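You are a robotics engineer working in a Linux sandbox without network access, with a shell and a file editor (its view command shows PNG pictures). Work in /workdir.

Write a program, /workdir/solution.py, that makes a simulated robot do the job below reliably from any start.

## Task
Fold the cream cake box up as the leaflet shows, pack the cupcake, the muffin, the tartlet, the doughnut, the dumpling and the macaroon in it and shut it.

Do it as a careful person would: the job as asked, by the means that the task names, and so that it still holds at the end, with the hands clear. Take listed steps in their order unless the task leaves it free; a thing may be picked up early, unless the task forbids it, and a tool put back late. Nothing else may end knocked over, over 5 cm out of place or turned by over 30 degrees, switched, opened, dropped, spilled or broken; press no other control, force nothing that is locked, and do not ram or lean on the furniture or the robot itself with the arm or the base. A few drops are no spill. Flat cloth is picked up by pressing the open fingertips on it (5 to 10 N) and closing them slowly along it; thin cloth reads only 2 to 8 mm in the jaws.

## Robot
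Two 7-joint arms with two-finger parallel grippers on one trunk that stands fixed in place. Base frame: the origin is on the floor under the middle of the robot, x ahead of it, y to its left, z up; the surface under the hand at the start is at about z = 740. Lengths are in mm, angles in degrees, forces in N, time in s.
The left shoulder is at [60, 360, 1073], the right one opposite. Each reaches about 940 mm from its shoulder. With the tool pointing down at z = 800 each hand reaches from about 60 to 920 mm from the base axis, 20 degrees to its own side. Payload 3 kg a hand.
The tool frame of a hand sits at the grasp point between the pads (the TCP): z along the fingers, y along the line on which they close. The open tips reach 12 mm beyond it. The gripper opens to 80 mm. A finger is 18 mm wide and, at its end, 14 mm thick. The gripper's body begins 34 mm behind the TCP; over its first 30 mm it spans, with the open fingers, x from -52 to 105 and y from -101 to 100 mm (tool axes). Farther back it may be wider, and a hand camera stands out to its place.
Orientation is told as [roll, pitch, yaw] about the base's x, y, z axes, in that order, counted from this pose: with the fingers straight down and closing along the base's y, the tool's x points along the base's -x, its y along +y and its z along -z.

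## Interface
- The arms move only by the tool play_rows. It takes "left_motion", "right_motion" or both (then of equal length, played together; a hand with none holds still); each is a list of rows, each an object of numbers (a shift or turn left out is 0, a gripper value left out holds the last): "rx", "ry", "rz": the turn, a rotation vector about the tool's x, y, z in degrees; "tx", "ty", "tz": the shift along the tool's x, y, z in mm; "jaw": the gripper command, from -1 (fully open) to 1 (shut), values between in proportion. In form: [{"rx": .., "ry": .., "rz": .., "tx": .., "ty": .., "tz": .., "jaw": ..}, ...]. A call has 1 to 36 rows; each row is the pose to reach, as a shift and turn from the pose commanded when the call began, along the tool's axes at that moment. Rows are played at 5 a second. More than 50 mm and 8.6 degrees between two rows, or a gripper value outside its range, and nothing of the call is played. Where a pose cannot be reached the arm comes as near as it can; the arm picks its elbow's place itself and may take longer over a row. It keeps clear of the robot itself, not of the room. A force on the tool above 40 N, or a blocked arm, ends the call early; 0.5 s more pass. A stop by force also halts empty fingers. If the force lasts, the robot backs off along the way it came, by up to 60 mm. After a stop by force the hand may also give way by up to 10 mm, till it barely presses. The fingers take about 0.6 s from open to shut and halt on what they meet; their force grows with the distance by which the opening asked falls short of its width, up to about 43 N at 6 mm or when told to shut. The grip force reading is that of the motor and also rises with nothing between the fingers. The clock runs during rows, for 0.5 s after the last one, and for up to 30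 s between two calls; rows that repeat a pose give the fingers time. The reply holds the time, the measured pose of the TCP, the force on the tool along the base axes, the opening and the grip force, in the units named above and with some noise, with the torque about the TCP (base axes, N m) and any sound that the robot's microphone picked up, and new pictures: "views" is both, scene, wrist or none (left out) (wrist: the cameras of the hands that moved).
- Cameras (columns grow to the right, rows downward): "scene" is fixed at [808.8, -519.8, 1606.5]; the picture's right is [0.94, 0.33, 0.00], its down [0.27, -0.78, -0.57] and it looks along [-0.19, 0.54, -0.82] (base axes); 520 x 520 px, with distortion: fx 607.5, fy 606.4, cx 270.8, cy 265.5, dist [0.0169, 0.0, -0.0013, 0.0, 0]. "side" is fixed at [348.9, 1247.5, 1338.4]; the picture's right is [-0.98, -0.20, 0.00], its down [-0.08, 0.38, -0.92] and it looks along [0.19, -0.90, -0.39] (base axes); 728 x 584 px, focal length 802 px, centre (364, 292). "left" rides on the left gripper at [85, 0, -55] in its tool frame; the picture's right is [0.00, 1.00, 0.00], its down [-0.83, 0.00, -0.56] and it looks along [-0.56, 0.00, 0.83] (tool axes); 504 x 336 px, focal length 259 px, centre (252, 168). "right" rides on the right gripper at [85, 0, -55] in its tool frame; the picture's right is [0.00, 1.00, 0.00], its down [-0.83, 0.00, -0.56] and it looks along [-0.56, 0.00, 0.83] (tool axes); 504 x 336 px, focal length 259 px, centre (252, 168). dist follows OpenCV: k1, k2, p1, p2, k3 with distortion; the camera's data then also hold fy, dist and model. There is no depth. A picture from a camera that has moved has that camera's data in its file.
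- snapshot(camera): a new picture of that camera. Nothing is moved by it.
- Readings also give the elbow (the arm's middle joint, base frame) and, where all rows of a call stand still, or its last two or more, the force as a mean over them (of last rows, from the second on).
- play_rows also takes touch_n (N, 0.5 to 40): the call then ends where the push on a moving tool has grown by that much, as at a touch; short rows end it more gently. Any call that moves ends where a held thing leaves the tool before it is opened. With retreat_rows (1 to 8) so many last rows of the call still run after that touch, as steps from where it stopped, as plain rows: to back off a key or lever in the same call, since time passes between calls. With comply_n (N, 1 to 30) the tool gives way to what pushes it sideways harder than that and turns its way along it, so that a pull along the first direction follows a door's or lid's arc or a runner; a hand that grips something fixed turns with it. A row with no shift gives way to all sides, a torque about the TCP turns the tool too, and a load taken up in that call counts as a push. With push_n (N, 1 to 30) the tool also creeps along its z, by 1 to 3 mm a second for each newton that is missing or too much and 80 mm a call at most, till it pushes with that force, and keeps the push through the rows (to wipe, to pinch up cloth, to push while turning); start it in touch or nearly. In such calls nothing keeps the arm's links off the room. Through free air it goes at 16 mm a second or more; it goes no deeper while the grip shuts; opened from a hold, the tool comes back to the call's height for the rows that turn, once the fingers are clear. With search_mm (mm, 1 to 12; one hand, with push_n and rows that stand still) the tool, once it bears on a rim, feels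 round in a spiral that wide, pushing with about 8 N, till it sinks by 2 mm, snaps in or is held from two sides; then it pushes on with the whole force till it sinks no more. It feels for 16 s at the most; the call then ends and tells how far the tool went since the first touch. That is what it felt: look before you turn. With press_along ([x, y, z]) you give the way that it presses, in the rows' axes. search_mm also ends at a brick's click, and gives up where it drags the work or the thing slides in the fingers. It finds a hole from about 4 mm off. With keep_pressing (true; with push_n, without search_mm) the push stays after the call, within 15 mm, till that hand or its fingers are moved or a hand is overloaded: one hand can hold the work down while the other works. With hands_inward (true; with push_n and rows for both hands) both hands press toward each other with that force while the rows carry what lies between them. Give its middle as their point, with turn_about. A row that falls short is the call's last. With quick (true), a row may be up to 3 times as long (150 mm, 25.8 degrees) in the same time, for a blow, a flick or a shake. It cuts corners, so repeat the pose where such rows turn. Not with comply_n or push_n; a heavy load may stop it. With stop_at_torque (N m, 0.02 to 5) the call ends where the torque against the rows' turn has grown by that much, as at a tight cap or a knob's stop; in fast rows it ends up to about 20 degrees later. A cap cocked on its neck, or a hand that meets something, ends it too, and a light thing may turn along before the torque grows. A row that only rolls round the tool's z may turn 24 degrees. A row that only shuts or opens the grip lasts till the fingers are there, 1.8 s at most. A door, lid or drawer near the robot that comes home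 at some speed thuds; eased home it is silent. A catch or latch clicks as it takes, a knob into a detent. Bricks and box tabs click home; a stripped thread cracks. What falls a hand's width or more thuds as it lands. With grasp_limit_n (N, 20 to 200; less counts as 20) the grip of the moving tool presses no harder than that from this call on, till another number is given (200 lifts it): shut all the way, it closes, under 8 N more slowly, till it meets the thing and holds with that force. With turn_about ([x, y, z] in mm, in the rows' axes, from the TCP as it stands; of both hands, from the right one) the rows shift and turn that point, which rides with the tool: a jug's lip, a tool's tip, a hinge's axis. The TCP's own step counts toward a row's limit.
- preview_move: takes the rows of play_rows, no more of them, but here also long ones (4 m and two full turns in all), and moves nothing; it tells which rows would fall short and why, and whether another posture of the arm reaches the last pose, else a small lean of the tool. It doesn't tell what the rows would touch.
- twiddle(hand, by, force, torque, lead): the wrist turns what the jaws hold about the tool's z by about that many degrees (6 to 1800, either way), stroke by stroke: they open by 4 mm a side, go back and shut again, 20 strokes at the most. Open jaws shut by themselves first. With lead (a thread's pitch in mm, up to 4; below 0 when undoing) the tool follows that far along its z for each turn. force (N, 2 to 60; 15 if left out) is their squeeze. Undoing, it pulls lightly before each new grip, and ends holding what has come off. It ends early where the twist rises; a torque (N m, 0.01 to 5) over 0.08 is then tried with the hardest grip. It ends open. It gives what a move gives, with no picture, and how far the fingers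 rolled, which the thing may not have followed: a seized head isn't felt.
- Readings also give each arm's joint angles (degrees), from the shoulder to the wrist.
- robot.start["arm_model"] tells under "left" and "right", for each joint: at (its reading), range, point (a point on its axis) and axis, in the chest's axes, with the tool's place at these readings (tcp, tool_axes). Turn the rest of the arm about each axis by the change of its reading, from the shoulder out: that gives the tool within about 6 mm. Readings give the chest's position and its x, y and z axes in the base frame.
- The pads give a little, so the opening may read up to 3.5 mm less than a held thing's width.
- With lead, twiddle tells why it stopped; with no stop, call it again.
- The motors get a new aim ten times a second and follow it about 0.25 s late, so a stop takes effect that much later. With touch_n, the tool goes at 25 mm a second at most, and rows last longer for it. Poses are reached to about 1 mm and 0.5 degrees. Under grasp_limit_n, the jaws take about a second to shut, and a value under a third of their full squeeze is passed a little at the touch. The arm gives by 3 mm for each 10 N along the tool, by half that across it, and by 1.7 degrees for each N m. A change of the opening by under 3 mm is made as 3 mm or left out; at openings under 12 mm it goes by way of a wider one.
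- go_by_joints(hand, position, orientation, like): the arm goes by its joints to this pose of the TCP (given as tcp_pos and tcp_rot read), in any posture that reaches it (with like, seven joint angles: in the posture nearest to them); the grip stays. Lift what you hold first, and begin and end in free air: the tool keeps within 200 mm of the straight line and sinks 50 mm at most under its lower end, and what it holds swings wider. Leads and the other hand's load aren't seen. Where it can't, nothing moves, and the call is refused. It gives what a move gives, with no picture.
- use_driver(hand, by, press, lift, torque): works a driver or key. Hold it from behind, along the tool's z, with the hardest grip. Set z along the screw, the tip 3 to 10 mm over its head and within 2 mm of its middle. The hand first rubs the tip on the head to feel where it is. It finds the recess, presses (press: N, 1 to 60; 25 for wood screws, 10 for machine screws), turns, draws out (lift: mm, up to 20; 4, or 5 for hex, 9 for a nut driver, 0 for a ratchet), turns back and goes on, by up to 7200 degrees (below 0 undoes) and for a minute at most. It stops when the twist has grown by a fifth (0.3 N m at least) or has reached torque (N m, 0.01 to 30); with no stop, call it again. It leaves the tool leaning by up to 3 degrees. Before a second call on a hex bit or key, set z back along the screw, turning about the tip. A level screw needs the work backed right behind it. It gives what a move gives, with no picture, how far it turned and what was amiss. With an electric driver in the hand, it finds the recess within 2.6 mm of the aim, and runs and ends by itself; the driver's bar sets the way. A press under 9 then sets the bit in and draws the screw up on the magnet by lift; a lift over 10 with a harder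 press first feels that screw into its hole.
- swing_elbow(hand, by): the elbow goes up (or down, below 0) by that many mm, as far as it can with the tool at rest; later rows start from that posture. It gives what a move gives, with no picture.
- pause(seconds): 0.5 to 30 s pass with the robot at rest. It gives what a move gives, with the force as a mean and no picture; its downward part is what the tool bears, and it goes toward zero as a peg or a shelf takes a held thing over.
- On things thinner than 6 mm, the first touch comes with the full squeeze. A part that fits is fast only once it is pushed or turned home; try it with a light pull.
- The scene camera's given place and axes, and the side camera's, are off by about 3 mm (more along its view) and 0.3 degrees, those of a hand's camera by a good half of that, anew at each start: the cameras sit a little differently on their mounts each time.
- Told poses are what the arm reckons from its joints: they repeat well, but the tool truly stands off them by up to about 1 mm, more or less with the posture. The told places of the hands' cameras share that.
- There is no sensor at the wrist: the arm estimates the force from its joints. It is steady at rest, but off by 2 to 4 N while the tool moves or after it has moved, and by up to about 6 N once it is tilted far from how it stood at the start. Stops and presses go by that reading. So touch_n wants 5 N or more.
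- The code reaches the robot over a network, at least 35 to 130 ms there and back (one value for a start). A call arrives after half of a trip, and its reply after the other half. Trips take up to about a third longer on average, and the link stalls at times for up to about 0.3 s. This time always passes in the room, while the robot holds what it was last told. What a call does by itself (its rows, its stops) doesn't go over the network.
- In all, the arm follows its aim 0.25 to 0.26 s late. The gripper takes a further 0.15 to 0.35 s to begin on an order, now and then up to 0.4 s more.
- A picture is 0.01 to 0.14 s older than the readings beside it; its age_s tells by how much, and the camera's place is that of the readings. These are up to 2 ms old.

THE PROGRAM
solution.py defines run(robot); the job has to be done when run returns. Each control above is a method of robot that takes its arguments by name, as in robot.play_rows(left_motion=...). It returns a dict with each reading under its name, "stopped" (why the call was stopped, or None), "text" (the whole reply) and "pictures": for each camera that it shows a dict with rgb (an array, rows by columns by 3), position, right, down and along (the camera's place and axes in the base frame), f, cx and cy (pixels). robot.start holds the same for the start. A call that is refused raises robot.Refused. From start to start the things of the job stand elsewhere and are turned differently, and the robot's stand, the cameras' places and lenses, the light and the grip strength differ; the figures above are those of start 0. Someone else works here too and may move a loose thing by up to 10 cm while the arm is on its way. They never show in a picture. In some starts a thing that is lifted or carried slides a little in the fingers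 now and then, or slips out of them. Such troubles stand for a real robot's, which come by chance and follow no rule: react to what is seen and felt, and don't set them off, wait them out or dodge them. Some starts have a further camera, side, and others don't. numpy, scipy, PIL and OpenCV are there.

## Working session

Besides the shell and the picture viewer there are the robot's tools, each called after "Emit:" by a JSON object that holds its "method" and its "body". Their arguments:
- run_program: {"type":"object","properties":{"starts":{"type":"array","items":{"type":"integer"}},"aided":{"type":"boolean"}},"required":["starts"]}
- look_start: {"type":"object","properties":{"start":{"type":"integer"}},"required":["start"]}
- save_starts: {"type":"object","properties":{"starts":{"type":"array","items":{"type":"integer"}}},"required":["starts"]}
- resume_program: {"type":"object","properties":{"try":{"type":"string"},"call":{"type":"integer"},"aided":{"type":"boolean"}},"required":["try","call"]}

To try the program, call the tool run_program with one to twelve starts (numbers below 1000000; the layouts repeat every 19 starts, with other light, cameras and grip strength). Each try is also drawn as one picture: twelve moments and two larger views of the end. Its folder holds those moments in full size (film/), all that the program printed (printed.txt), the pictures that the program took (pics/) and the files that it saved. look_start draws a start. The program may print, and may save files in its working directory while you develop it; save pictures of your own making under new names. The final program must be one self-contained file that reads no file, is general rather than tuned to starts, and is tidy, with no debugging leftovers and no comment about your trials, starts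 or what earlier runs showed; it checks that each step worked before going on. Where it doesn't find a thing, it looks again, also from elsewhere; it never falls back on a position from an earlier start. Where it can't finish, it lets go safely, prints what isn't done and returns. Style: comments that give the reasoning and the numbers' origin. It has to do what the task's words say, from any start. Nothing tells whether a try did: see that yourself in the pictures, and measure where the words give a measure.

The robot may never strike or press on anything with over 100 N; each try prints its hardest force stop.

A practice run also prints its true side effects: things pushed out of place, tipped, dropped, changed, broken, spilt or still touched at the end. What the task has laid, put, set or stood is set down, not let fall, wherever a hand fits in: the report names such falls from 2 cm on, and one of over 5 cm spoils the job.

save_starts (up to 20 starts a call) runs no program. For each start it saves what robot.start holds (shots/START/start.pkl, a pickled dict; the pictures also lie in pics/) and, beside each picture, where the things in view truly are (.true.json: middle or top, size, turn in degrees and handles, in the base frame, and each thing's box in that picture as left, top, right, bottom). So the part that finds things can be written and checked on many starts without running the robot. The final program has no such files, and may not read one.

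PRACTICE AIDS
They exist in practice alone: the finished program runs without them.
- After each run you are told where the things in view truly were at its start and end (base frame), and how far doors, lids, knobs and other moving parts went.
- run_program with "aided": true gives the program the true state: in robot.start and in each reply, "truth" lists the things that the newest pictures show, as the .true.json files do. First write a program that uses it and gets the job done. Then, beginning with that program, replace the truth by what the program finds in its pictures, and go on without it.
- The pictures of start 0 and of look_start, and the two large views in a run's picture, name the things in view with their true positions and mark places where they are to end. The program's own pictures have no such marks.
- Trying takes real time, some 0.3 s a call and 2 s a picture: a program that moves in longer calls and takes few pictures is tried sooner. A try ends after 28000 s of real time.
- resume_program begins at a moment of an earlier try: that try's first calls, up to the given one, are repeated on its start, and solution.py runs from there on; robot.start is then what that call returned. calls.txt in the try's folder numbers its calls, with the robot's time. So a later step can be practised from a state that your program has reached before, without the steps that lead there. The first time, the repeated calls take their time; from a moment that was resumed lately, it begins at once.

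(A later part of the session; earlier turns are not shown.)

Emit:
{"method": "run_program", "body": {"starts": [5064,5065,5066,5067,5068,5069,5070,5071,5072,5073,5074,5075]}}

```text
start 5064: the program ran to its end; ended at 1412 s after 868 calls; force stops 0; side effects: none; picture: runs/166_start5064/film.png
truly, at the start (base frame, mm): cream cake box middle [636.0, 64.0, 741.0], turned -12.0 degrees; cupcake middle [492.0, -150.0, 754.0], turned -154.0 degrees; cream cake box inside top [637.0, 65.0, 743.0], turned -12.0 degrees; muffin middle [591.0, -185.0, 755.0], turned -128.0 degrees; tartlet middle [471.0, -275.0, 752.0], turned 101.0 degrees; doughnut middle [559.0, -358.0, 754.0], turned 46.0 degrees; dumpling middle [818.0, -194.0, 755.0], turned 92.0 degrees; macaroon middle [716.0, -247.0, 755.0], turned -104.0 degrees; cream cake box left side middle [518.0, 89.0, 741.0], turned to 0.0 degrees (shut 90.0, open 0.0); cream cake box left front ear middle [497.0, -9.0, 741.0], turned to -0.0 degrees (shut 90.0, open 0.0); cream cake box left back ear middle [539.0, 184.0, 741.0], turned to 0.0 degrees (shut 90.0, open 0.0); cream cake box front wall middle [615.0, -33.0, 741.0], turned to -0.0 degrees (shut 90.0, open 0.0); cream cake box wall top middle [610.0, -57.0, 741.0], turned to -0.0 degrees (shut 90.0, open 0.0); cream cake box inner wall middle [605.0, -81.0, 741.0], turned to 0.0 degrees (shut 90.0, open 0.0); cream cake box back wall middle [657.0, 160.0, 741.0], turned to -0.0 degrees (shut 90.0, open 0.0); cream cake box left lid wing middle [569.0, 277.0, 741.0], turned to 0.0 degrees (shut 90.0, open 0.0)
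truly, at the end (base frame, mm): cream cake box middle [623.0, 89.0, 741.0], turned -12.0 degrees; cupcake middle [629.0, 121.0, 757.0], turned -154.0 degrees; cream cake box inside top [623.0, 91.0, 743.0], turned -12.0 degrees; muffin middle [682.0, 109.0, 758.0], turned -128.0 degrees; tartlet middle [669.0, 57.0, 755.0], turned 102.0 degrees; doughnut middle [568.0, 77.0, 757.0], turned 48.0 degrees; dumpling middle [619.0, 68.0, 758.0], turned 93.0 degrees; macaroon middle [575.0, 132.0, 758.0], turned -104.0 degrees; cream cake box back wall middle [640.0, 165.0, 763.0], turned to 87.2 degrees (shut 90.0, open 0.0); cream cake box right back ear middle [712.0, 145.0, 763.0], turned to 89.5 degrees (shut 90.0, open 0.0); cream cake box left back ear middle [565.0, 177.0, 763.0], turned to 89.5 degrees (shut 90.0, open 0.0); cream cake box wall top middle [607.0, 17.0, 785.0], turned to 81.9 degrees (shut 90.0, open 0.0); cream cake box lid middle [624.0, 96.0, 783.0], turned to 94.0 degrees (shut 90.0, open 0.0); cream cake box right front ear middle [678.0, 2.0, 763.0], turned to 89.5 degrees (shut 90.0, open 0.0); cream cake box front wall middle [607.0, 14.0, 763.0], turned to 89.4 degrees (shut 90.0, open 0.0); cream cake box inner wall middle [608.0, 21.0, 764.0], turned to 97.0 degrees (shut 90.0, open 0.0)
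truly, parts that move: cream cake box left side turns from 90 (shut) to 0 (open) degrees: 0 at the start, 0 to 153.8 on the way, 89.3 at the end; cream cake box left front ear turns from 90 (shut) to 0 (open) degrees: -0 at the start, -56.6 to 129.3 on the way, 89.5 at the end; cream cake box left back ear turns from 90 (shut) to 0 (open) degrees: 0 at the start, -56.5 to 141.8 on the way, 89.5 at the end; cream cake box front wall turns from 90 (shut) to 0 (open) degrees: -0 at the start, -0 to 90.1 on the way, 89.4 at the end; cream cake box wall top turns from 90 (shut) to 0 (open) degrees: -0 at the start, -0 to 98.5 on the way, 81.9 at the end; cream cake box inner wall turns from 90 (shut) to 0 (open) degrees: 0 at the start, -1.5 to 104.5 on the way, 97 at the end; cream cake box back wall turns from 90 (shut) to 0 (open) degrees: -0 at the start, -0.1 to 90.6 on the way, 87.2 at the end; cream cake box left lid wing turns from 90 (shut) to 0 (open) degrees: 0 at the start, 0 to 161.6 on the way, 89.5 at the end
The box is folded, packed and shut.

start 5065: the program ran to its end; ended at 1527 s after 847 calls; force stops 0; side effects: none; picture: runs/166_start5065/film.png
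truly, at the start (base frame, mm): cream cake box middle [644.0, 217.0, 741.0], turned -1.0 degrees; cupcake middle [617.0, -25.0, 754.0], turned -24.0 degrees; cream cake box inside top [644.0, 219.0, 743.0], turned -1.0 degrees; muffin middle [699.0, -113.0, 755.0], turned -17.0 degrees; tartlet middle [734.0, -22.0, 752.0], turned 41.0 degrees; doughnut middle [691.0, -238.0, 754.0], turned -2.0 degrees; dumpling middle [807.0, -197.0, 755.0], turned -13.0 degrees; macaroon middle [787.0, -117.0, 755.0], turned -7.0 degrees; cream cake box left side middle [524.0, 220.0, 741.0], turned to 0.0 degrees (shut 90.0, open 0.0); cream cake box left front ear middle [521.0, 120.0, 741.0], turned to -0.0 degrees (shut 90.0, open 0.0); cream cake box left back ear middle [526.0, 318.0, 741.0], turned to 0.0 degrees (shut 90.0, open 0.0); cream cake box front wall middle [642.0, 119.0, 741.0], turned to -0.0 degrees (shut 90.0, open 0.0); cream cake box wall top middle [641.0, 94.0, 741.0], turned to -0.0 degrees (shut 90.0, open 0.0); cream cake box back wall middle [647.0, 315.0, 741.0], turned to -0.0 degrees (shut 90.0, open 0.0); cream cake box inner wall middle [641.0, 70.0, 741.0], turned to 0.0 degrees (shut 90.0, open 0.0); cream cake box left lid wing middle [538.0, 414.0, 741.0], turned to 0.0 degrees (shut 90.0, open 0.0)
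truly, at the end (base frame, mm): cream cake box middle [614.0, 139.0, 741.0], turned -11.0 degrees; cupcake middle [619.0, 171.0, 757.0], turned -24.0 degrees; cream cake box inside top [614.0, 141.0, 743.0], turned -11.0 degrees; muffin middle [566.0, 181.0, 758.0], turned -18.0 degrees; tartlet middle [671.0, 157.0, 755.0], turned 40.0 degrees; doughnut middle [661.0, 105.0, 757.0], turned -2.0 degrees; dumpling middle [560.0, 128.0, 758.0], turned -14.0 degrees; macaroon middle [608.0, 120.0, 758.0], turned -9.0 degrees; cream cake box back wall middle [628.0, 215.0, 763.0], turned to 87.7 degrees (shut 90.0, open 0.0); cream cake box right back ear middle [701.0, 197.0, 763.0], turned to 89.4 degrees (shut 90.0, open 0.0); cream cake box left back ear middle [554.0, 225.0, 763.0], turned to 89.4 degrees (shut 90.0, open 0.0); cream cake box wall top middle [600.0, 67.0, 785.0], turned to 83.1 degrees (shut 90.0, open 0.0); cream cake box lid middle [615.0, 146.0, 781.0], turned to 94.9 degrees (shut 90.0, open 0.0); cream cake box right front ear middle [671.0, 53.0, 763.0], turned to 89.5 degrees (shut 90.0, open 0.0); cream cake box front wall middle [600.0, 64.0, 763.0], turned to 89.4 degrees (shut 90.0, open 0.0); cream cake box inner wall middle [601.0, 71.0, 764.0], turned to 95.9 degrees (shut 90.0, open 0.0)
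truly, parts that move: cream cake box left side turns from 90 (shut) to 0 (open) degrees: 0 at the start, 0 to 146.5 on the way, 89.5 at the end; cream cake box left front ear turns from 90 (shut) to 0 (open) degrees: -0 at the start, -24 to 128.5 on the way, 89.5 at the end; cream cake box left back ear turns from 90 (shut) to 0 (open) degrees: 0 at the start, -24.4 to 141.1 on the way, 89.4 at the end; cream cake box front wall turns from 90 (shut) to 0 (open) degrees: -0 at the start, -0 to 90.6 on the way, 89.4 at the end; cream cake box wall top turns from 90 (shut) to 0 (open) degrees: -0 at the start, -0 to 98.7 on the way, 83.1 at the end; cream cake box back wall turns from 90 (shut) to 0 (open) degrees: -0 at the start, -0.2 to 90.6 on the way, 87.7 at the end; cream cake box inner wall turns from 90 (shut) to 0 (open) degrees: 0 at the start, -1.4 to 104 on the way, 95.9 at the end; cream cake box left lid wing turns from 90 (shut) to 0 (open) degrees: 0 at the start, 0 to 160 on the way, 89.5 at the end
Setback: the hands found no room at the right front ear
Setback: the box seems to have been moved
Setback: the hands found no room at the front wall
The box is folded, packed and shut.

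start 5066: the program ran to its end; ended at 1916 s after 1079 calls; force stops 2, the hardest at 58 N; side effects: none; picture: runs/166_start5066/film.png
truly, at the start (base frame, mm): cream cake box middle [446.0, 203.0, 741.0], turned 10.0 degrees; cupcake middle [546.0, -21.0, 754.0], turned -180.0 degrees; cream cake box inside top [446.0, 205.0, 743.0], turned 10.0 degrees; muffin middle [700.0, -76.0, 755.0], turned -105.0 degrees; tartlet middle [432.0, -41.0, 752.0], turned 107.0 degrees; doughnut middle [639.0, 24.0, 754.0], turned -96.0 degrees; dumpling middle [374.0, -175.0, 755.0], turned -96.0 degrees; macaroon middle [512.0, -107.0, 755.0], turned -8.0 degrees; leaflet middle [757.0, 306.0, 873.0], turned -88.0 degrees; cream cake box right back ear middle [549.0, 319.0, 741.0], turned to 0.0 degrees (shut 90.0, open 0.0); cream cake box right side middle [565.0, 223.0, 741.0], turned to 0.0 degrees (shut 90.0, open 0.0); cream cake box right lid wing middle [523.0, 413.0, 741.0], turned to 0.0 degrees (shut 90.0, open 0.0); cream cake box right front ear middle [582.0, 124.0, 741.0], turned to -0.0 degrees (shut 90.0, open 0.0); cream cake box back wall middle [430.0, 300.0, 741.0], turned to -0.0 degrees (shut 90.0, open 0.0); cream cake box lid middle [414.0, 392.0, 741.0], turned to 0.0 degrees (shut 90.0, open 0.0); cream cake box inner wall middle [471.0, 58.0, 741.0], turned to 0.0 degrees (shut 90.0, open 0.0)
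truly, at the end (base frame, mm): cream cake box middle [440.0, 281.0, 741.0], turned -3.0 degrees; cupcake middle [446.0, 316.0, 757.0], turned -177.0 degrees; cream cake box inside top [440.0, 283.0, 743.0], turned -3.0 degrees; muffin middle [492.0, 257.0, 758.0], turned -105.0 degrees; tartlet middle [388.0, 316.0, 755.0], turned 106.0 degrees; doughnut middle [498.0, 311.0, 757.0], turned -80.0 degrees; dumpling middle [392.0, 264.0, 758.0], turned -96.0 degrees; macaroon middle [440.0, 261.0, 758.0], turned -9.0 degrees; cream cake box back wall middle [444.0, 359.0, 763.0], turned to 87.1 degrees (shut 90.0, open 0.0); cream cake box right back ear middle [519.0, 350.0, 763.0], turned to 89.4 degrees (shut 90.0, open 0.0); cream cake box left back ear middle [369.0, 358.0, 763.0], turned to 89.4 degrees (shut 90.0, open 0.0); cream cake box wall top middle [436.0, 208.0, 785.0], turned to 84.0 degrees (shut 90.0, open 0.0); cream cake box lid middle [441.0, 288.0, 784.0], turned to 93.5 degrees (shut 90.0, open 0.0); cream cake box front wall middle [436.0, 204.0, 763.0], turned to 89.3 degrees (shut 90.0, open 0.0); cream cake box inner wall middle [437.0, 211.0, 764.0], turned to 95.0 degrees (shut 90.0, open 0.0); cream cake box lid flap middle [437.0, 216.0, 766.0], turned to 86.0 degrees (shut 90.0, open 0.0)
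truly, parts that move: cream cake box right back ear turns from 90 (shut) to 0 (open) degrees: 0 at the start, -49.8 to 143.3 on the way, 89.4 at the end; cream cake box right side turns from 90 (shut) to 0 (open) degrees: 0 at the start, 0 to 152.1 on the way, 89.2 at the end; cream cake box right lid wing turns from 90 (shut) to 0 (open) degrees: 0 at the start, 0 to 158.6 on the way, 90.3 at the end; cream cake box right front ear turns from 90 (shut) to 0 (open) degrees: -0 at the start, -49.8 to 130.8 on the way, 89.5 at the end; cream cake box back wall turns from 90 (shut) to 0 (open) degrees: -0 at the start, -0.1 to 90.6 on the way, 87.1 at the end; cream cake box lid turns from 90 (shut) to 0 (open) degrees: 0 at the start, -2.2 to 93.5 on the way, 93.5 at the end; cream cake box inner wall turns from 90 (shut) to 0 (open) degrees: 0 at the start, -1.4 to 102.1 on the way, 95 at the end; cream cake box left back ear turns from 90 (shut) to 0 (open) degrees: 0 at the start, -47.6 to 140.4 on the way, 89.4 at the end
Setback: stopped in row 4 (left hand): the force on the tool passed its limit at 55 N (the readings are from after the stop); the commanded pose is now the measured one
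Setback: stopped in row 4 (left hand): the force on the tool passed its limit at 58 N (the readings are from after the stop); the commanded pose is now the measured one
Setback: a pose was out of reach
Setback: a pose was out of reach
Setback: a pose was out of reach
Setback: a pose was out of reach
Setback: a pose was out of reach
Setback: a pose was out of reach
Setback: a pose was out of reach
Setback: the hands found no room at the left lid wing
The box is folded, packed and shut.

start 5067: the program ran to its end; ended at 1506 s after 833 calls; force stops 1, the hardest at 40 N; side effects: none; picture: runs/166_start5067/film.png
truly, at the start (base frame, mm): cream cake box middle [542.0, 266.0, 741.0], turned 20.0 degrees; cupcake middle [765.0, 52.0, 754.0], turned -128.0 degrees; cream cake box inside top [541.0, 267.0, 743.0], turned 20.0 degrees; muffin middle [559.0, -162.0, 755.0], turned -108.0 degrees; tartlet middle [483.0, 46.0, 752.0], turned 27.0 degrees; doughnut middle [751.0, -133.0, 754.0], turned 15.0 degrees; dumpling middle [629.0, -7.0, 755.0], turned -81.0 degrees; macaroon middle [670.0, -116.0, 755.0], turned -106.0 degrees; cream cake box left side middle [428.0, 225.0, 741.0], turned to 0.0 degrees (shut 90.0, open 0.0); cream cake box left back ear middle [396.0, 317.0, 741.0], turned to 0.0 degrees (shut 90.0, open 0.0); cream cake box back wall middle [509.0, 358.0, 741.0], turned to -0.0 degrees (shut 90.0, open 0.0); cream cake box left front ear middle [462.0, 130.0, 741.0], turned to -0.0 degrees (shut 90.0, open 0.0); cream cake box front wall middle [575.0, 173.0, 741.0], turned to -0.0 degrees (shut 90.0, open 0.0); cream cake box left lid wing middle [372.0, 411.0, 741.0], turned to 0.0 degrees (shut 90.0, open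 0.0); cream cake box wall top middle [584.0, 150.0, 741.0], turned to -0.0 degrees (shut 90.0, open 0.0); cream cake box lid middle [477.0, 446.0, 741.0], turned to -0.0 degrees (shut 90.0, open 0.0)
truly, at the end (base frame, mm): cream cake box middle [524.0, 201.0, 741.0], turned -7.0 degrees; cupcake middle [476.0, 237.0, 757.0], turned -128.0 degrees; cream cake box inside top [524.0, 203.0, 743.0], turned -7.0 degrees; muffin middle [574.0, 172.0, 758.0], turned -108.0 degrees; tartlet middle [528.0, 232.0, 755.0], turned 27.0 degrees; doughnut middle [469.0, 184.0, 757.0], turned 16.0 degrees; dumpling middle [583.0, 226.0, 758.0], turned -81.0 degrees; macaroon middle [522.0, 180.0, 758.0], turned -107.0 degrees; cream cake box back wall middle [533.0, 278.0, 763.0], turned to 87.2 degrees (shut 90.0, open 0.0); cream cake box right back ear middle [607.0, 265.0, 763.0], turned to 89.5 degrees (shut 90.0, open 0.0); cream cake box left back ear middle [458.0, 283.0, 763.0], turned to 89.5 degrees (shut 90.0, open 0.0); cream cake box wall top middle [515.0, 128.0, 785.0], turned to 83.7 degrees (shut 90.0, open 0.0); cream cake box lid middle [525.0, 208.0, 782.0], turned to 94.9 degrees (shut 90.0, open 0.0); cream cake box front wall middle [515.0, 125.0, 763.0], turned to 89.3 degrees (shut 90.0, open 0.0); cream cake box inner wall middle [516.0, 132.0, 764.0], turned to 95.3 degrees (shut 90.0, open 0.0); cream cake box right front ear middle [587.0, 120.0, 763.0], turned to 89.5 degrees (shut 90.0, open 0.0)
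truly, parts that move: cream cake box left side turns from 90 (shut) to 0 (open) degrees: 0 at the start, 0 to 155.6 on the way, 89.5 at the end; cream cake box left back ear turns from 90 (shut) to 0 (open) degrees: 0 at the start, -55.6 to 141.3 on the way, 89.5 at the end; cream cake box back wall turns from 90 (shut) to 0 (open) degrees: -0 at the start, -0.1 to 90.6 on the way, 87.2 at the end; cream cake box left front ear turns from 90 (shut) to 0 (open) degrees: -0 at the start, -55.2 to 127.7 on the way, 89.5 at the end; cream cake box front wall turns from 90 (shut) to 0 (open) degrees: -0 at the start, -0 to 90.6 on the way, 89.3 at the end; cream cake box left lid wing turns from 90 (shut) to 0 (open) degrees: 0 at the start, 0 to 162.4 on the way, 90.4 at the end; cream cake box wall top turns from 90 (shut) to 0 (open) degrees: -0 at the start, -0 to 98.5 on the way, 83.7 at the end; cream cake box lid turns from 90 (shut) to 0 (open) degrees: -0 at the start, -2.8 to 94.9 on the way, 94.9 at the end
Setback: stopped in row 11 (left hand): the force on the tool passed its limit at 40 N (the readings are from after the stop); the commanded pose is now the measured one
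Setback: the pastry has been moved
Setback: the pastry has been moved
The box is folded, packed and shut.

start 5068: the program ran to its end; ended at 1547 s after 940 calls; force stops 2, the hardest at 40 N; side effects: none; picture: runs/166_start5068/film.png
truly, at the start (base frame, mm): cream cake box middle [567.0, 172.0, 741.0], turned 3.0 degrees; cupcake middle [723.0, -106.0, 754.0], turned -77.0 degrees; cream cake box inside top [567.0, 174.0, 743.0], turned 3.0 degrees; muffin middle [495.0, -280.0, 755.0], turned 79.0 degrees; tartlet middle [444.0, -150.0, 752.0], turned -165.0 degrees; doughnut middle [585.0, -93.0, 754.0], turned 6.0 degrees; dumpling middle [447.0, -23.0, 755.0], turned 49.0 degrees; macaroon middle [602.0, -317.0, 755.0], turned -95.0 degrees; cream cake box front wall middle [573.0, 74.0, 741.0], turned to -0.0 degrees (shut 90.0, open 0.0); cream cake box left side middle [447.0, 166.0, 741.0], turned to 0.0 degrees (shut 90.0, open 0.0); cream cake box wall top middle [574.0, 49.0, 741.0], turned to -0.0 degrees (shut 90.0, open 0.0); cream cake box left front ear middle [452.0, 66.0, 741.0], turned to -0.0 degrees (shut 90.0, open 0.0); cream cake box inner wall middle [575.0, 25.0, 741.0], turned to 0.0 degrees (shut 90.0, open 0.0); cream cake box back wall middle [562.0, 270.0, 741.0], turned to -0.0 degrees (shut 90.0, open 0.0); cream cake box left back ear middle [442.0, 263.0, 741.0], turned to 0.0 degrees (shut 90.0, open 0.0); cream cake box right side middle [688.0, 179.0, 741.0], turned to 0.0 degrees (shut 90.0, open 0.0)
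truly, at the end (base frame, mm): cream cake box middle [542.0, 196.0, 741.0], turned -6.0 degrees; cupcake middle [489.0, 233.0, 757.0], turned -78.0 degrees; cream cake box inside top [542.0, 198.0, 743.0], turned -6.0 degrees; muffin middle [590.0, 170.0, 758.0], turned 80.0 degrees; tartlet middle [539.0, 177.0, 755.0], turned -166.0 degrees; doughnut middle [598.0, 221.0, 757.0], turned 8.0 degrees; dumpling middle [544.0, 231.0, 758.0], turned 48.0 degrees; macaroon middle [488.0, 182.0, 758.0], turned -95.0 degrees; cream cake box back wall middle [550.0, 273.0, 763.0], turned to 88.5 degrees (shut 90.0, open 0.0); cream cake box left back ear middle [475.0, 277.0, 763.0], turned to 89.4 degrees (shut 90.0, open 0.0); cream cake box right back ear middle [624.0, 261.0, 763.0], turned to 89.4 degrees (shut 90.0, open 0.0); cream cake box wall top middle [534.0, 123.0, 785.0], turned to 85.0 degrees (shut 90.0, open 0.0); cream cake box lid middle [542.0, 202.0, 781.0], turned to 94.2 degrees (shut 90.0, open 0.0); cream cake box front wall middle [534.0, 120.0, 763.0], turned to 89.3 degrees (shut 90.0, open 0.0); cream cake box inner wall middle [534.0, 127.0, 764.0], turned to 94.1 degrees (shut 90.0, open 0.0); cream cake box right front ear middle [606.0, 116.0, 763.0], turned to 89.5 degrees (shut 90.0, open 0.0)
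truly, parts that move: cream cake box front wall turns from 90 (shut) to 0 (open) degrees: -0 at the start, -0.1 to 90.6 on the way, 89.3 at the end; cream cake box left side turns from 90 (shut) to 0 (open) degrees: 0 at the start, 0 to 150.6 on the way, 89.5 at the end; cream cake box wall top turns from 90 (shut) to 0 (open) degrees: -0 at the start, -0 to 98.4 on the way, 85 at the end; cream cake box left front ear turns from 90 (shut) to 0 (open) degrees: -0 at the start, -44.7 to 128.6 on the way, 89.5 at the end; cream cake box inner wall turns from 90 (shut) to 0 (open) degrees: 0 at the start, -1.4 to 102.1 on the way, 94.1 at the end; cream cake box back wall turns from 90 (shut) to 0 (open) degrees: -0 at the start, -0.1 to 90.6 on the way, 88.5 at the end; cream cake box left back ear turns from 90 (shut) to 0 (open) degrees: 0 at the start, -44.7 to 142 on the way, 89.4 at the end; cream cake box right side turns from 90 (shut) to 0 (open) degrees: 0 at the start, 0 to 148.9 on the way, 89.5 at the end
Setback: stopped in row 3 (right hand): the force on the tool passed its limit at 40 N (the readings are from after the stop); the commanded pose is now the measured one
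Setback: stopped in row 3 (right hand): the force on the tool passed its limit at 40 N (the readings are from after the stop); the commanded pose is now the measured one
The box is folded, packed and shut.

start 5069: the program ran to its end; ended at 1397 s after 881 calls; force stops 0; side effects: none; picture: runs/166_start5069/film.png
truly, at the start (base frame, mm): cream cake box middle [577.0, 132.0, 741.0], turned -4.0 degrees; cupcake middle [392.0, -119.0, 754.0], turned -174.0 degrees; cream cake box inside top [577.0, 134.0, 743.0], turned -4.0 degrees; muffin middle [470.0, -335.0, 755.0], turned 161.0 degrees; tartlet middle [564.0, -170.0, 752.0], turned 108.0 degrees; doughnut middle [685.0, -154.0, 754.0], turned 4.0 degrees; dumpling middle [441.0, -253.0, 755.0], turned -90.0 degrees; macaroon middle [471.0, -87.0, 755.0], turned -44.0 degrees; cream cake box back wall middle [583.0, 230.0, 741.0], turned to -0.0 degrees (shut 90.0, open 0.0); cream cake box left back ear middle [463.0, 237.0, 741.0], turned to 0.0 degrees (shut 90.0, open 0.0); cream cake box left side middle [456.0, 140.0, 741.0], turned to 0.0 degrees (shut 90.0, open 0.0); cream cake box lid middle [590.0, 323.0, 741.0], turned to 0.0 degrees (shut 90.0, open 0.0); cream cake box front wall middle [570.0, 34.0, 741.0], turned to -0.0 degrees (shut 90.0, open 0.0); cream cake box left lid wing middle [479.0, 333.0, 741.0], turned to 0.0 degrees (shut 90.0, open 0.0); cream cake box right back ear middle [703.0, 221.0, 741.0], turned to 0.0 degrees (shut 90.0, open 0.0); cream cake box right side middle [697.0, 124.0, 741.0], turned to 0.0 degrees (shut 90.0, open 0.0)
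truly, at the end (base frame, mm): cream cake box middle [529.0, 155.0, 741.0], turned -6.0 degrees; cupcake middle [590.0, 179.0, 757.0], turned -173.0 degrees; cream cake box inside top [529.0, 157.0, 743.0], turned -6.0 degrees; muffin middle [471.0, 140.0, 758.0], turned 161.0 degrees; tartlet middle [477.0, 192.0, 755.0], turned 108.0 degrees; doughnut middle [528.0, 134.0, 757.0], turned 5.0 degrees; dumpling middle [583.0, 128.0, 758.0], turned -90.0 degrees; macaroon middle [536.0, 188.0, 758.0], turned -43.0 degrees; cream cake box back wall middle [538.0, 232.0, 763.0], turned to 87.6 degrees (shut 90.0, open 0.0); cream cake box left back ear middle [463.0, 236.0, 763.0], turned to 89.4 degrees (shut 90.0, open 0.0); cream cake box right back ear middle [612.0, 220.0, 763.0], turned to 89.3 degrees (shut 90.0, open 0.0); cream cake box wall top middle [521.0, 82.0, 785.0], turned to 82.0 degrees (shut 90.0, open 0.0); cream cake box lid middle [530.0, 162.0, 782.0], turned to 94.5 degrees (shut 90.0, open 0.0); cream cake box front wall middle [520.0, 79.0, 763.0], turned to 89.4 degrees (shut 90.0, open 0.0); cream cake box inner wall middle [521.0, 86.0, 764.0], turned to 96.9 degrees (shut 90.0, open 0.0); cream cake box right front ear middle [592.0, 74.0, 763.0], turned to 89.5 degrees (shut 90.0, open 0.0)
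truly, parts that move: cream cake box back wall turns from 90 (shut) to 0 (open) degrees: -0 at the start, -0.5 to 90.6 on the way, 87.6 at the end; cream cake box left back ear turns from 90 (shut) to 0 (open) degrees: 0 at the start, -53.4 to 142.8 on the way, 89.4 at the end; cream cake box left side turns from 90 (shut) to 0 (open) degrees: 0 at the start, -0.1 to 152.9 on the way, 89.5 at the end; cream cake box lid turns from 90 (shut) to 0 (open) degrees: 0 at the start, -2.2 to 94.5 on the way, 94.5 at the end; cream cake box front wall turns from 90 (shut) to 0 (open) degrees: -0 at the start, -0.1 to 90.6 on the way, 89.4 at the end; cream cake box left lid wing turns from 90 (shut) to 0 (open) degrees: 0 at the start, 0 to 161.2 on the way, 89.7 at the end; cream cake box right back ear turns from 90 (shut) to 0 (open) degrees: 0 at the start, -28.1 to 138.4 on the way, 89.3 at the end; cream cake box right side turns from 90 (shut) to 0 (open) degrees: 0 at the start, 0 to 146.7 on the way, 89.5 at the end
Setback: the box seems to have been moved
The box is folded, packed and shut.

start 5070: the program ran to its end; ended at 1410 s after 800 calls; force stops 0; side effects: none; picture: runs/166_start5070/film.png
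truly, at the start (base frame, mm): cream cake box middle [598.0, 219.0, 741.0], turned -15.0 degrees; cupcake middle [643.0, -127.0, 754.0], turned -86.0 degrees; cream cake box inside top [599.0, 221.0, 743.0], turned -15.0 degrees; muffin middle [463.0, -98.0, 755.0], turned 34.0 degrees; tartlet middle [564.0, -64.0, 752.0], turned 127.0 degrees; doughnut middle [584.0, -289.0, 754.0], turned -158.0 degrees; dumpling middle [439.0, -3.0, 755.0], turned -129.0 degrees; macaroon middle [531.0, -195.0, 755.0], turned 70.0 degrees; cream cake box back wall middle [624.0, 314.0, 741.0], turned to -0.0 degrees (shut 90.0, open 0.0); cream cake box front wall middle [572.0, 124.0, 741.0], turned to -0.0 degrees (shut 90.0, open 0.0); cream cake box left side middle [482.0, 251.0, 741.0], turned to 0.0 degrees (shut 90.0, open 0.0); cream cake box wall top middle [565.0, 100.0, 741.0], turned to -0.0 degrees (shut 90.0, open 0.0); cream cake box right side middle [714.0, 187.0, 741.0], turned to 0.0 degrees (shut 90.0, open 0.0); cream cake box inner wall middle [559.0, 77.0, 741.0], turned to 0.0 degrees (shut 90.0, open 0.0); cream cake box left back ear middle [508.0, 345.0, 741.0], turned to 0.0 degrees (shut 90.0, open 0.0); cream cake box left front ear middle [455.0, 154.0, 741.0], turned to -0.0 degrees (shut 90.0, open 0.0)
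truly, at the end (base frame, mm): cream cake box middle [584.0, 149.0, 741.0], turned -8.0 degrees; cupcake middle [584.0, 129.0, 757.0], turned -84.0 degrees; cream cake box inside top [584.0, 150.0, 743.0], turned -8.0 degrees; muffin middle [535.0, 188.0, 758.0], turned 34.0 degrees; tartlet middle [644.0, 171.0, 755.0], turned 127.0 degrees; doughnut middle [531.0, 134.0, 757.0], turned -158.0 degrees; dumpling middle [589.0, 182.0, 758.0], turned -128.0 degrees; macaroon middle [633.0, 120.0, 758.0], turned 70.0 degrees; cream cake box back wall middle [595.0, 225.0, 763.0], turned to 87.3 degrees (shut 90.0, open 0.0); cream cake box right back ear middle [669.0, 211.0, 763.0], turned to 89.3 degrees (shut 90.0, open 0.0); cream cake box left back ear middle [521.0, 232.0, 763.0], turned to 89.3 degrees (shut 90.0, open 0.0); cream cake box wall top middle [574.0, 76.0, 785.0], turned to 82.4 degrees (shut 90.0, open 0.0); cream cake box lid middle [585.0, 156.0, 781.0], turned to 95.3 degrees (shut 90.0, open 0.0); cream cake box front wall middle [573.0, 73.0, 763.0], turned to 89.4 degrees (shut 90.0, open 0.0); cream cake box inner wall middle [574.0, 80.0, 764.0], turned to 96.6 degrees (shut 90.0, open 0.0); cream cake box right front ear middle [645.0, 66.0, 763.0], turned to 89.5 degrees (shut 90.0, open 0.0)
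truly, parts that move: cream cake box back wall turns from 90 (shut) to 0 (open) degrees: -0 at the start, -0.1 to 90.6 on the way, 87.3 at the end; cream cake box front wall turns from 90 (shut) to 0 (open) degrees: -0 at the start, -0 to 90.6 on the way, 89.4 at the end; cream cake box left side turns from 90 (shut) to 0 (open) degrees: 0 at the start, 0 to 155.2 on the way, 89.6 at the end; cream cake box wall top turns from 90 (shut) to 0 (open) degrees: -0 at the start, -0 to 98.6 on the way, 82.4 at the end; cream cake box right side turns from 90 (shut) to 0 (open) degrees: 0 at the start, 0 to 147.9 on the way, 89.6 at the end; cream cake box inner wall turns from 90 (shut) to 0 (open) degrees: 0 at the start, -1.4 to 107 on the way, 96.6 at the end; cream cake box left back ear turns from 90 (shut) to 0 (open) degrees: 0 at the start, -54.4 to 140.7 on the way, 89.3 at the end; cream cake box left front ear turns from 90 (shut) to 0 (open) degrees: -0 at the start, -54 to 128.1 on the way, 89.5 at the end
The box is folded, packed and shut.

start 5071: the program ran to its end; ended at 1612 s after 1060 calls; force stops 2, the hardest at 40 N; side effects: none; picture: runs/166_start5071/film.png
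truly, at the start (base frame, mm): cream cake box middle [511.0, 198.0, 741.0], turned -24.0 degrees; cupcake middle [442.0, -11.0, 754.0], turned 152.0 degrees; cream cake box inside top [511.0, 200.0, 743.0], turned -24.0 degrees; muffin middle [583.0, -163.0, 755.0], turned 16.0 degrees; tartlet middle [620.0, -23.0, 752.0], turned -39.0 degrees; doughnut middle [417.0, -118.0, 754.0], turned -134.0 degrees; dumpling middle [597.0, -240.0, 755.0], turned 65.0 degrees; macaroon middle [729.0, -95.0, 755.0], turned 49.0 degrees; cream cake box right back ear middle [660.0, 240.0, 741.0], turned to 0.0 degrees (shut 90.0, open 0.0); cream cake box back wall middle [550.0, 288.0, 741.0], turned to -0.0 degrees (shut 90.0, open 0.0); cream cake box right lid wing middle [690.0, 332.0, 741.0], turned to 0.0 degrees (shut 90.0, open 0.0); cream cake box lid middle [587.0, 374.0, 741.0], turned to 0.0 degrees (shut 90.0, open 0.0); cream cake box right side middle [621.0, 150.0, 741.0], turned to 0.0 degrees (shut 90.0, open 0.0); cream cake box lid flap middle [623.0, 455.0, 741.0], turned to 0.0 degrees (shut 90.0, open 0.0); cream cake box left back ear middle [439.0, 336.0, 741.0], turned to 0.0 degrees (shut 90.0, open 0.0); cream cake box left lid wing middle [487.0, 421.0, 741.0], turned to 0.0 degrees (shut 90.0, open 0.0)
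truly, at the end (base frame, mm): cream cake box middle [521.0, 168.0, 741.0], turned -1.0 degrees; cupcake middle [522.0, 201.0, 757.0], turned 152.0 degrees; cream cake box inside top [521.0, 169.0, 743.0], turned -1.0 degrees; muffin middle [573.0, 146.0, 758.0], turned 16.0 degrees; tartlet middle [576.0, 198.0, 755.0], turned -39.0 degrees; doughnut middle [469.0, 202.0, 757.0], turned -134.0 degrees; dumpling middle [469.0, 150.0, 758.0], turned 65.0 degrees; macaroon middle [523.0, 148.0, 758.0], turned 49.0 degrees; cream cake box back wall middle [523.0, 245.0, 763.0], turned to 87.2 degrees (shut 90.0, open 0.0); cream cake box right back ear middle [598.0, 239.0, 763.0], turned to 89.5 degrees (shut 90.0, open 0.0); cream cake box left back ear middle [448.0, 243.0, 763.0], turned to 89.5 degrees (shut 90.0, open 0.0); cream cake box wall top middle [520.0, 94.0, 785.0], turned to 82.1 degrees (shut 90.0, open 0.0); cream cake box lid middle [521.0, 175.0, 782.0], turned to 94.6 degrees (shut 90.0, open 0.0); cream cake box front wall middle [519.0, 91.0, 763.0], turned to 89.4 degrees (shut 90.0, open 0.0); cream cake box inner wall middle [520.0, 98.0, 764.0], turned to 96.8 degrees (shut 90.0, open 0.0); cream cake box lid flap middle [520.0, 103.0, 763.0], turned to 84.9 degrees (shut 90.0, open 0.0)
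truly, parts that move: cream cake box right back ear turns from 90 (shut) to 0 (open) degrees: 0 at the start, -27.9 to 138.3 on the way, 89.5 at the end; cream cake box back wall turns from 90 (shut) to 0 (open) degrees: -0 at the start, -0.3 to 90.6 on the way, 87.2 at the end; cream cake box right lid wing turns from 90 (shut) to 0 (open) degrees: 0 at the start, 0 to 158.8 on the way, 91.2 at the end; cream cake box lid turns from 90 (shut) to 0 (open) degrees: 0 at the start, -2 to 94.6 on the way, 94.6 at the end; cream cake box right side turns from 90 (shut) to 0 (open) degrees: 0 at the start, 0 to 146.3 on the way, 89.5 at the end; cream cake box lid flap turns from 90 (shut) to 0 (open) degrees: 0 at the start, 0 to 108.5 on the way, 84.9 at the end; cream cake box left back ear turns from 90 (shut) to 0 (open) degrees: 0 at the start, -53.4 to 141.3 on the way, 89.5 at the end; cream cake box left lid wing turns from 90 (shut) to 0 (open) degrees: 0 at the start, 0 to 159.2 on the way, 89.8 at the end
Setback: stopped in row 3 (left hand): the force on the tool passed its limit at 40 N (the readings are from after the stop); the commanded pose is now the measured one
Setback: stopped in row 33 (left hand): the force on the tool passed its limit at 40 N (the readings are from after the stop); the commanded pose is now the measured one
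Setback: the hands found no room at the left back ear
Setback: the pastry has been moved
The box is folded, packed and shut.

start 5072: the program ran to its end; ended at 1382 s after 800 calls; force stops 0; side effects: none; picture: runs/166_start5072/film.png
truly, at the start (base frame, mm): cream cake box middle [466.0, 209.0, 741.0], turned -11.0 degrees; cupcake middle [643.0, 1.0, 754.0], turned 47.0 degrees; cream cake box inside top [466.0, 210.0, 743.0], turned -11.0 degrees; muffin middle [426.0, -54.0, 755.0], turned 103.0 degrees; tartlet middle [548.0, -19.0, 752.0], turned 108.0 degrees; doughnut middle [443.0, -215.0, 754.0], turned -63.0 degrees; dumpling middle [632.0, -199.0, 755.0], turned 158.0 degrees; macaroon middle [546.0, -210.0, 755.0], turned -178.0 degrees; cream cake box right back ear middle [602.0, 282.0, 741.0], turned to 0.0 degrees (shut 90.0, open 0.0); cream cake box right side middle [584.0, 186.0, 741.0], turned to 0.0 degrees (shut 90.0, open 0.0); cream cake box back wall middle [484.0, 305.0, 741.0], turned to -0.0 degrees (shut 90.0, open 0.0); cream cake box right lid wing middle [611.0, 378.0, 741.0], turned to 0.0 degrees (shut 90.0, open 0.0); cream cake box lid middle [502.0, 396.0, 741.0], turned to 0.0 degrees (shut 90.0, open 0.0); cream cake box right front ear middle [565.0, 87.0, 741.0], turned to -0.0 degrees (shut 90.0, open 0.0); cream cake box front wall middle [447.0, 112.0, 741.0], turned to -0.0 degrees (shut 90.0, open 0.0); cream cake box wall top middle [442.0, 88.0, 741.0], turned to -0.0 degrees (shut 90.0, open 0.0)
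truly, at the end (base frame, mm): cream cake box middle [463.0, 225.0, 741.0], turned -9.0 degrees; cupcake middle [411.0, 264.0, 757.0], turned 46.0 degrees; cream cake box inside top [463.0, 227.0, 743.0], turned -9.0 degrees; muffin middle [520.0, 247.0, 758.0], turned 102.0 degrees; tartlet middle [467.0, 257.0, 755.0], turned 108.0 degrees; doughnut middle [457.0, 204.0, 757.0], turned -64.0 degrees; dumpling middle [402.0, 212.0, 758.0], turned 158.0 degrees; macaroon middle [513.0, 196.0, 758.0], turned -179.0 degrees; cream cake box back wall middle [476.0, 302.0, 763.0], turned to 87.3 degrees (shut 90.0, open 0.0); cream cake box left back ear middle [401.0, 309.0, 763.0], turned to 89.5 degrees (shut 90.0, open 0.0); cream cake box right back ear middle [549.0, 285.0, 763.0], turned to 89.5 degrees (shut 90.0, open 0.0); cream cake box wall top middle [451.0, 152.0, 785.0], turned to 85.1 degrees (shut 90.0, open 0.0); cream cake box lid middle [464.0, 232.0, 781.0], turned to 95.3 degrees (shut 90.0, open 0.0); cream cake box front wall middle [451.0, 149.0, 763.0], turned to 89.3 degrees (shut 90.0, open 0.0); cream cake box right front ear middle [522.0, 141.0, 763.0], turned to 89.5 degrees (shut 90.0, open 0.0); cream cake box inner wall middle [452.0, 156.0, 764.0], turned to 93.9 degrees (shut 90.0, open 0.0)
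truly, parts that move: cream cake box right back ear turns from 90 (shut) to 0 (open) degrees: 0 at the start, -43.2 to 138.4 on the way, 89.5 at the end; cream cake box right side turns from 90 (shut) to 0 (open) degrees: 0 at the start, 0 to 150.4 on the way, 89.6 at the end; cream cake box back wall turns from 90 (shut) to 0 (open) degrees: -0 at the start, -0.1 to 90.6 on the way, 87.3 at the end; cream cake box right lid wing turns from 90 (shut) to 0 (open) degrees: 0 at the start, 0 to 164.6 on the way, 94.5 at the end; cream cake box lid turns from 90 (shut) to 0 (open) degrees: 0 at the start, -2.2 to 95.3 on the way, 95.3 at the end; cream cake box right front ear turns from 90 (shut) to 0 (open) degrees: -0 at the start, -43.3 to 127.9 on the way, 89.5 at the end; cream cake box front wall turns from 90 (shut) to 0 (open) degrees: -0 at the start, -0.1 to 90.6 on the way, 89.3 at the end; cream cake box wall top turns from 90 (shut) to 0 (open) degrees: -0 at the start, -0 to 98.3 on the way, 85.1 at the end
Setback: a pose was out of reach
The box is folded, packed and shut.

start 5073: the program ran to its end; ended at 1653 s after 961 calls; force stops 0; side effects: none; picture: runs/166_start5073/film.png
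truly, at the start (base frame, mm): cream cake box middle [572.0, 117.0, 741.0], turned 1.0 degrees; cupcake middle [590.0, -228.0, 754.0], turned -3.0 degrees; cream cake box inside top [572.0, 119.0, 743.0], turned 1.0 degrees; muffin middle [720.0, -254.0, 755.0], turned -153.0 degrees; tartlet middle [611.0, -96.0, 752.0], turned 5.0 degrees; doughnut middle [448.0, -168.0, 754.0], turned 89.0 degrees; dumpling middle [528.0, -154.0, 755.0], turned -11.0 degrees; macaroon middle [733.0, -76.0, 755.0], turned 81.0 degrees; cream cake box back wall middle [570.0, 215.0, 741.0], turned to -0.0 degrees (shut 90.0, open 0.0); cream cake box left side middle [452.0, 115.0, 741.0], turned to 0.0 degrees (shut 90.0, open 0.0); cream cake box left back ear middle [450.0, 212.0, 741.0], turned to 0.0 degrees (shut 90.0, open 0.0); cream cake box front wall middle [574.0, 19.0, 741.0], turned to -0.0 degrees (shut 90.0, open 0.0); cream cake box wall top middle [575.0, -6.0, 741.0], turned to -0.0 degrees (shut 90.0, open 0.0); cream cake box left front ear middle [454.0, 14.0, 741.0], turned to -0.0 degrees (shut 90.0, open 0.0); cream cake box right side middle [693.0, 119.0, 741.0], turned to 0.0 degrees (shut 90.0, open 0.0); cream cake box inner wall middle [575.0, -31.0, 741.0], turned to 0.0 degrees (shut 90.0, open 0.0)
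truly, at the end (base frame, mm): cream cake box middle [556.0, 178.0, 741.0], turned -15.0 degrees; cupcake middle [605.0, 144.0, 757.0], turned -4.0 degrees; cream cake box inside top [556.0, 180.0, 743.0], turned -15.0 degrees; muffin middle [498.0, 171.0, 758.0], turned -154.0 degrees; tartlet middle [564.0, 209.0, 755.0], turned 5.0 degrees; doughnut middle [551.0, 156.0, 757.0], turned 89.0 degrees; dumpling middle [509.0, 223.0, 758.0], turned -12.0 degrees; macaroon middle [617.0, 195.0, 758.0], turned 81.0 degrees; cream cake box back wall middle [575.0, 253.0, 763.0], turned to 87.2 degrees (shut 90.0, open 0.0); cream cake box right back ear middle [647.0, 230.0, 763.0], turned to 89.5 degrees (shut 90.0, open 0.0); cream cake box left back ear middle [502.0, 268.0, 763.0], turned to 89.4 degrees (shut 90.0, open 0.0); cream cake box wall top middle [537.0, 107.0, 785.0], turned to 83.0 degrees (shut 90.0, open 0.0); cream cake box lid middle [558.0, 185.0, 782.0], turned to 94.9 degrees (shut 90.0, open 0.0); cream cake box right front ear middle [607.0, 89.0, 763.0], turned to 89.5 degrees (shut 90.0, open 0.0); cream cake box front wall middle [536.0, 104.0, 763.0], turned to 89.4 degrees (shut 90.0, open 0.0); cream cake box inner wall middle [538.0, 111.0, 764.0], turned to 96.0 degrees (shut 90.0, open 0.0)
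truly, parts that move: cream cake box back wall turns from 90 (shut) to 0 (open) degrees: -0 at the start, -0.1 to 90.6 on the way, 87.2 at the end; cream cake box left side turns from 90 (shut) to 0 (open) degrees: 0 at the start, 0 to 153 on the way, 89.5 at the end; cream cake box left back ear turns from 90 (shut) to 0 (open) degrees: 0 at the start, -53.8 to 143.1 on the way, 89.4 at the end; cream cake box front wall turns from 90 (shut) to 0 (open) degrees: -0 at the start, -0.1 to 90.3 on the way, 89.4 at the end; cream cake box wall top turns from 90 (shut) to 0 (open) degrees: -0 at the start, -0 to 98.4 on the way, 83 at the end; cream cake box left front ear turns from 90 (shut) to 0 (open) degrees: -0 at the start, -53.9 to 128.4 on the way, 89.5 at the end; cream cake box right side turns from 90 (shut) to 0 (open) degrees: 0 at the start, 0 to 146.8 on the way, 89.5 at the end; cream cake box inner wall turns from 90 (shut) to 0 (open) degrees: 0 at the start, -1.3 to 108.5 on the way, 96 at the end
Setback: the hands found no room at the left side
Setback: the box seems to have been moved
The box is folded, packed and shut.

start 5074: the program ran to its end; ended at 1472 s after 911 calls; force stops 0; side effects: none; picture: runs/166_start5074/film.png
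truly, at the start (base frame, mm): cream cake box middle [552.0, 118.0, 741.0], turned -9.0 degrees; cupcake middle [383.0, -326.0, 754.0], turned -102.0 degrees; cream cake box inside top [552.0, 120.0, 743.0], turned -9.0 degrees; muffin middle [615.0, -231.0, 755.0], turned 43.0 degrees; tartlet middle [656.0, -146.0, 752.0], turned -150.0 degrees; doughnut middle [534.0, -325.0, 754.0], turned -160.0 degrees; dumpling middle [522.0, -151.0, 755.0], turned 54.0 degrees; macaroon middle [455.0, -370.0, 755.0], turned 89.0 degrees; cream cake box front wall middle [537.0, 21.0, 741.0], turned to -0.0 degrees (shut 90.0, open 0.0); cream cake box left front ear middle [417.0, 38.0, 741.0], turned to -0.0 degrees (shut 90.0, open 0.0); cream cake box wall top middle [533.0, -4.0, 741.0], turned to -0.0 degrees (shut 90.0, open 0.0); cream cake box inner wall middle [529.0, -28.0, 741.0], turned to 0.0 degrees (shut 90.0, open 0.0); cream cake box left side middle [433.0, 137.0, 741.0], turned to 0.0 degrees (shut 90.0, open 0.0); cream cake box right front ear middle [655.0, 0.0, 741.0], turned to -0.0 degrees (shut 90.0, open 0.0); cream cake box back wall middle [568.0, 215.0, 741.0], turned to -0.0 degrees (shut 90.0, open 0.0); cream cake box left back ear middle [448.0, 233.0, 741.0], turned to 0.0 degrees (shut 90.0, open 0.0)
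truly, at the end (base frame, mm): cream cake box middle [558.0, 128.0, 741.0], turned -5.0 degrees; cupcake middle [605.0, 102.0, 757.0], turned -100.0 degrees; cream cake box inside top [558.0, 130.0, 743.0], turned -5.0 degrees; muffin middle [506.0, 165.0, 758.0], turned 41.0 degrees; tartlet middle [617.0, 154.0, 755.0], turned -150.0 degrees; doughnut middle [555.0, 109.0, 757.0], turned -160.0 degrees; dumpling middle [562.0, 164.0, 758.0], turned 54.0 degrees; macaroon middle [506.0, 114.0, 758.0], turned 88.0 degrees; cream cake box back wall middle [565.0, 206.0, 763.0], turned to 87.2 degrees (shut 90.0, open 0.0); cream cake box left back ear middle [490.0, 209.0, 763.0], turned to 89.3 degrees (shut 90.0, open 0.0); cream cake box right back ear middle [639.0, 195.0, 763.0], turned to 89.3 degrees (shut 90.0, open 0.0); cream cake box wall top middle [551.0, 55.0, 785.0], turned to 86.8 degrees (shut 90.0, open 0.0); cream cake box lid middle [559.0, 135.0, 782.0], turned to 94.8 degrees (shut 90.0, open 0.0); cream cake box front wall middle [551.0, 52.0, 763.0], turned to 89.3 degrees (shut 90.0, open 0.0); cream cake box inner wall middle [551.0, 59.0, 764.0], turned to 92.2 degrees (shut 90.0, open 0.0); cream cake box right front ear middle [623.0, 49.0, 763.0], turned to 89.5 degrees (shut 90.0, open 0.0)
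truly, parts that move: cream cake box front wall turns from 90 (shut) to 0 (open) degrees: -0 at the start, -0.1 to 90.6 on the way, 89.3 at the end; cream cake box left front ear turns from 90 (shut) to 0 (open) degrees: -0 at the start, -47.1 to 131 on the way, 89.5 at the end; cream cake box wall top turns from 90 (shut) to 0 (open) degrees: -0 at the start, -0 to 98.6 on the way, 86.8 at the end; cream cake box inner wall turns from 90 (shut) to 0 (open) degrees: 0 at the start, -1.4 to 104.3 on the way, 92.2 at the end; cream cake box left side turns from 90 (shut) to 0 (open) degrees: 0 at the start, -0.1 to 151.2 on the way, 89.5 at the end; cream cake box right front ear turns from 90 (shut) to 0 (open) degrees: -0 at the start, -57.1 to 126.6 on the way, 89.5 at the end; cream cake box back wall turns from 90 (shut) to 0 (open) degrees: -0 at the start, -0.1 to 90.6 on the way, 87.2 at the end; cream cake box left back ear turns from 90 (shut) to 0 (open) degrees: 0 at the start, -47.1 to 140.8 on the way, 89.3 at the end
Setback: a pose was out of reach
Setback: a pose was out of reach
Setback: a pose was out of reach
The box is folded, packed and shut.

start 5075: the program ran to its end; ended at 1436 s after 884 calls; force stops 0; side effects: none; picture: runs/166_start5075/film.png
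truly, at the start (base frame, mm): cream cake box middle [508.0, 101.0, 741.0], turned 3.0 degrees; cupcake middle [413.0, -88.0, 754.0], turned 136.0 degrees; cream cake box inside top [508.0, 102.0, 743.0], turned 3.0 degrees; muffin middle [713.0, -21.0, 755.0], turned 141.0 degrees; tartlet middle [433.0, -195.0, 752.0], turned -25.0 degrees; doughnut middle [570.0, -135.0, 754.0], turned 98.0 degrees; dumpling middle [720.0, 69.0, 755.0], turned 6.0 degrees; macaroon middle [654.0, -188.0, 755.0], turned 100.0 degrees; cream cake box right back ear middle [624.0, 204.0, 741.0], turned to 0.0 degrees (shut 90.0, open 0.0); cream cake box right side middle [629.0, 107.0, 741.0], turned to 0.0 degrees (shut 90.0, open 0.0); cream cake box right lid wing middle [609.0, 300.0, 741.0], turned to 0.0 degrees (shut 90.0, open 0.0); leaflet middle [886.0, 132.0, 873.0], turned -88.0 degrees; cream cake box back wall middle [503.0, 199.0, 741.0], turned to -0.0 degrees (shut 90.0, open 0.0); cream cake box right front ear middle [633.0, 6.0, 741.0], turned to -0.0 degrees (shut 90.0, open 0.0); cream cake box lid middle [499.0, 292.0, 741.0], turned to 0.0 degrees (shut 90.0, open 0.0); cream cake box inner wall middle [515.0, -47.0, 741.0], turned to -0.0 degrees (shut 90.0, open 0.0)
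truly, at the end (base frame, mm): cream cake box middle [502.0, 171.0, 741.0], turned -5.0 degrees; cupcake middle [562.0, 199.0, 757.0], turned 135.0 degrees; cream cake box inside top [502.0, 173.0, 743.0], turned -5.0 degrees; muffin middle [454.0, 204.0, 758.0], turned 127.0 degrees; tartlet middle [552.0, 144.0, 755.0], turned -25.0 degrees; doughnut middle [500.0, 150.0, 757.0], turned 97.0 degrees; dumpling middle [507.0, 205.0, 758.0], turned 5.0 degrees; macaroon middle [451.0, 156.0, 758.0], turned 100.0 degrees; cream cake box back wall middle [509.0, 248.0, 763.0], turned to 87.2 degrees (shut 90.0, open 0.0); cream cake box left back ear middle [434.0, 251.0, 763.0], turned to 89.3 degrees (shut 90.0, open 0.0); cream cake box right back ear middle [583.0, 238.0, 763.0], turned to 89.3 degrees (shut 90.0, open 0.0); cream cake box wall top middle [495.0, 98.0, 785.0], turned to 85.0 degrees (shut 90.0, open 0.0); cream cake box lid middle [503.0, 178.0, 781.0], turned to 95.4 degrees (shut 90.0, open 0.0); cream cake box front wall middle [495.0, 95.0, 763.0], turned to 89.3 degrees (shut 90.0, open 0.0); cream cake box inner wall middle [496.0, 102.0, 764.0], turned to 94.1 degrees (shut 90.0, open 0.0); cream cake box right front ear middle [567.0, 92.0, 763.0], turned to 89.5 degrees (shut 90.0, open 0.0)
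truly, parts that move: cream cake box right back ear turns from 90 (shut) to 0 (open) degrees: 0 at the start, -35.7 to 139.6 on the way, 89.3 at the end; cream cake box right side turns from 90 (shut) to 0 (open) degrees: 0 at the start, 0 to 148.5 on the way, 89.6 at the end; cream cake box right lid wing turns from 90 (shut) to 0 (open) degrees: 0 at the start, 0 to 156.2 on the way, 89.1 at the end; cream cake box back wall turns from 90 (shut) to 0 (open) degrees: -0 at the start, -0.3 to 90.6 on the way, 87.2 at the end; cream cake box right front ear turns from 90 (shut) to 0 (open) degrees: -0 at the start, -35.8 to 126.8 on the way, 89.5 at the end; cream cake box lid turns from 90 (shut) to 0 (open) degrees: 0 at the start, -2.1 to 95.4 on the way, 95.4 at the end; cream cake box inner wall turns from 90 (shut) to 0 (open) degrees: -0 at the start, -1.4 to 105.5 on the way, 94.1 at the end; cream cake box left lid wing turns from 90 (shut) to 0 (open) degrees: 0 at the start, 0 to 158.9 on the way, 89.8 at the end
Setback: a pose was out of reach
Setback: the pastry is not in the fingers
Setback: the pastry has been moved
The box is folded, packed and shut.
```

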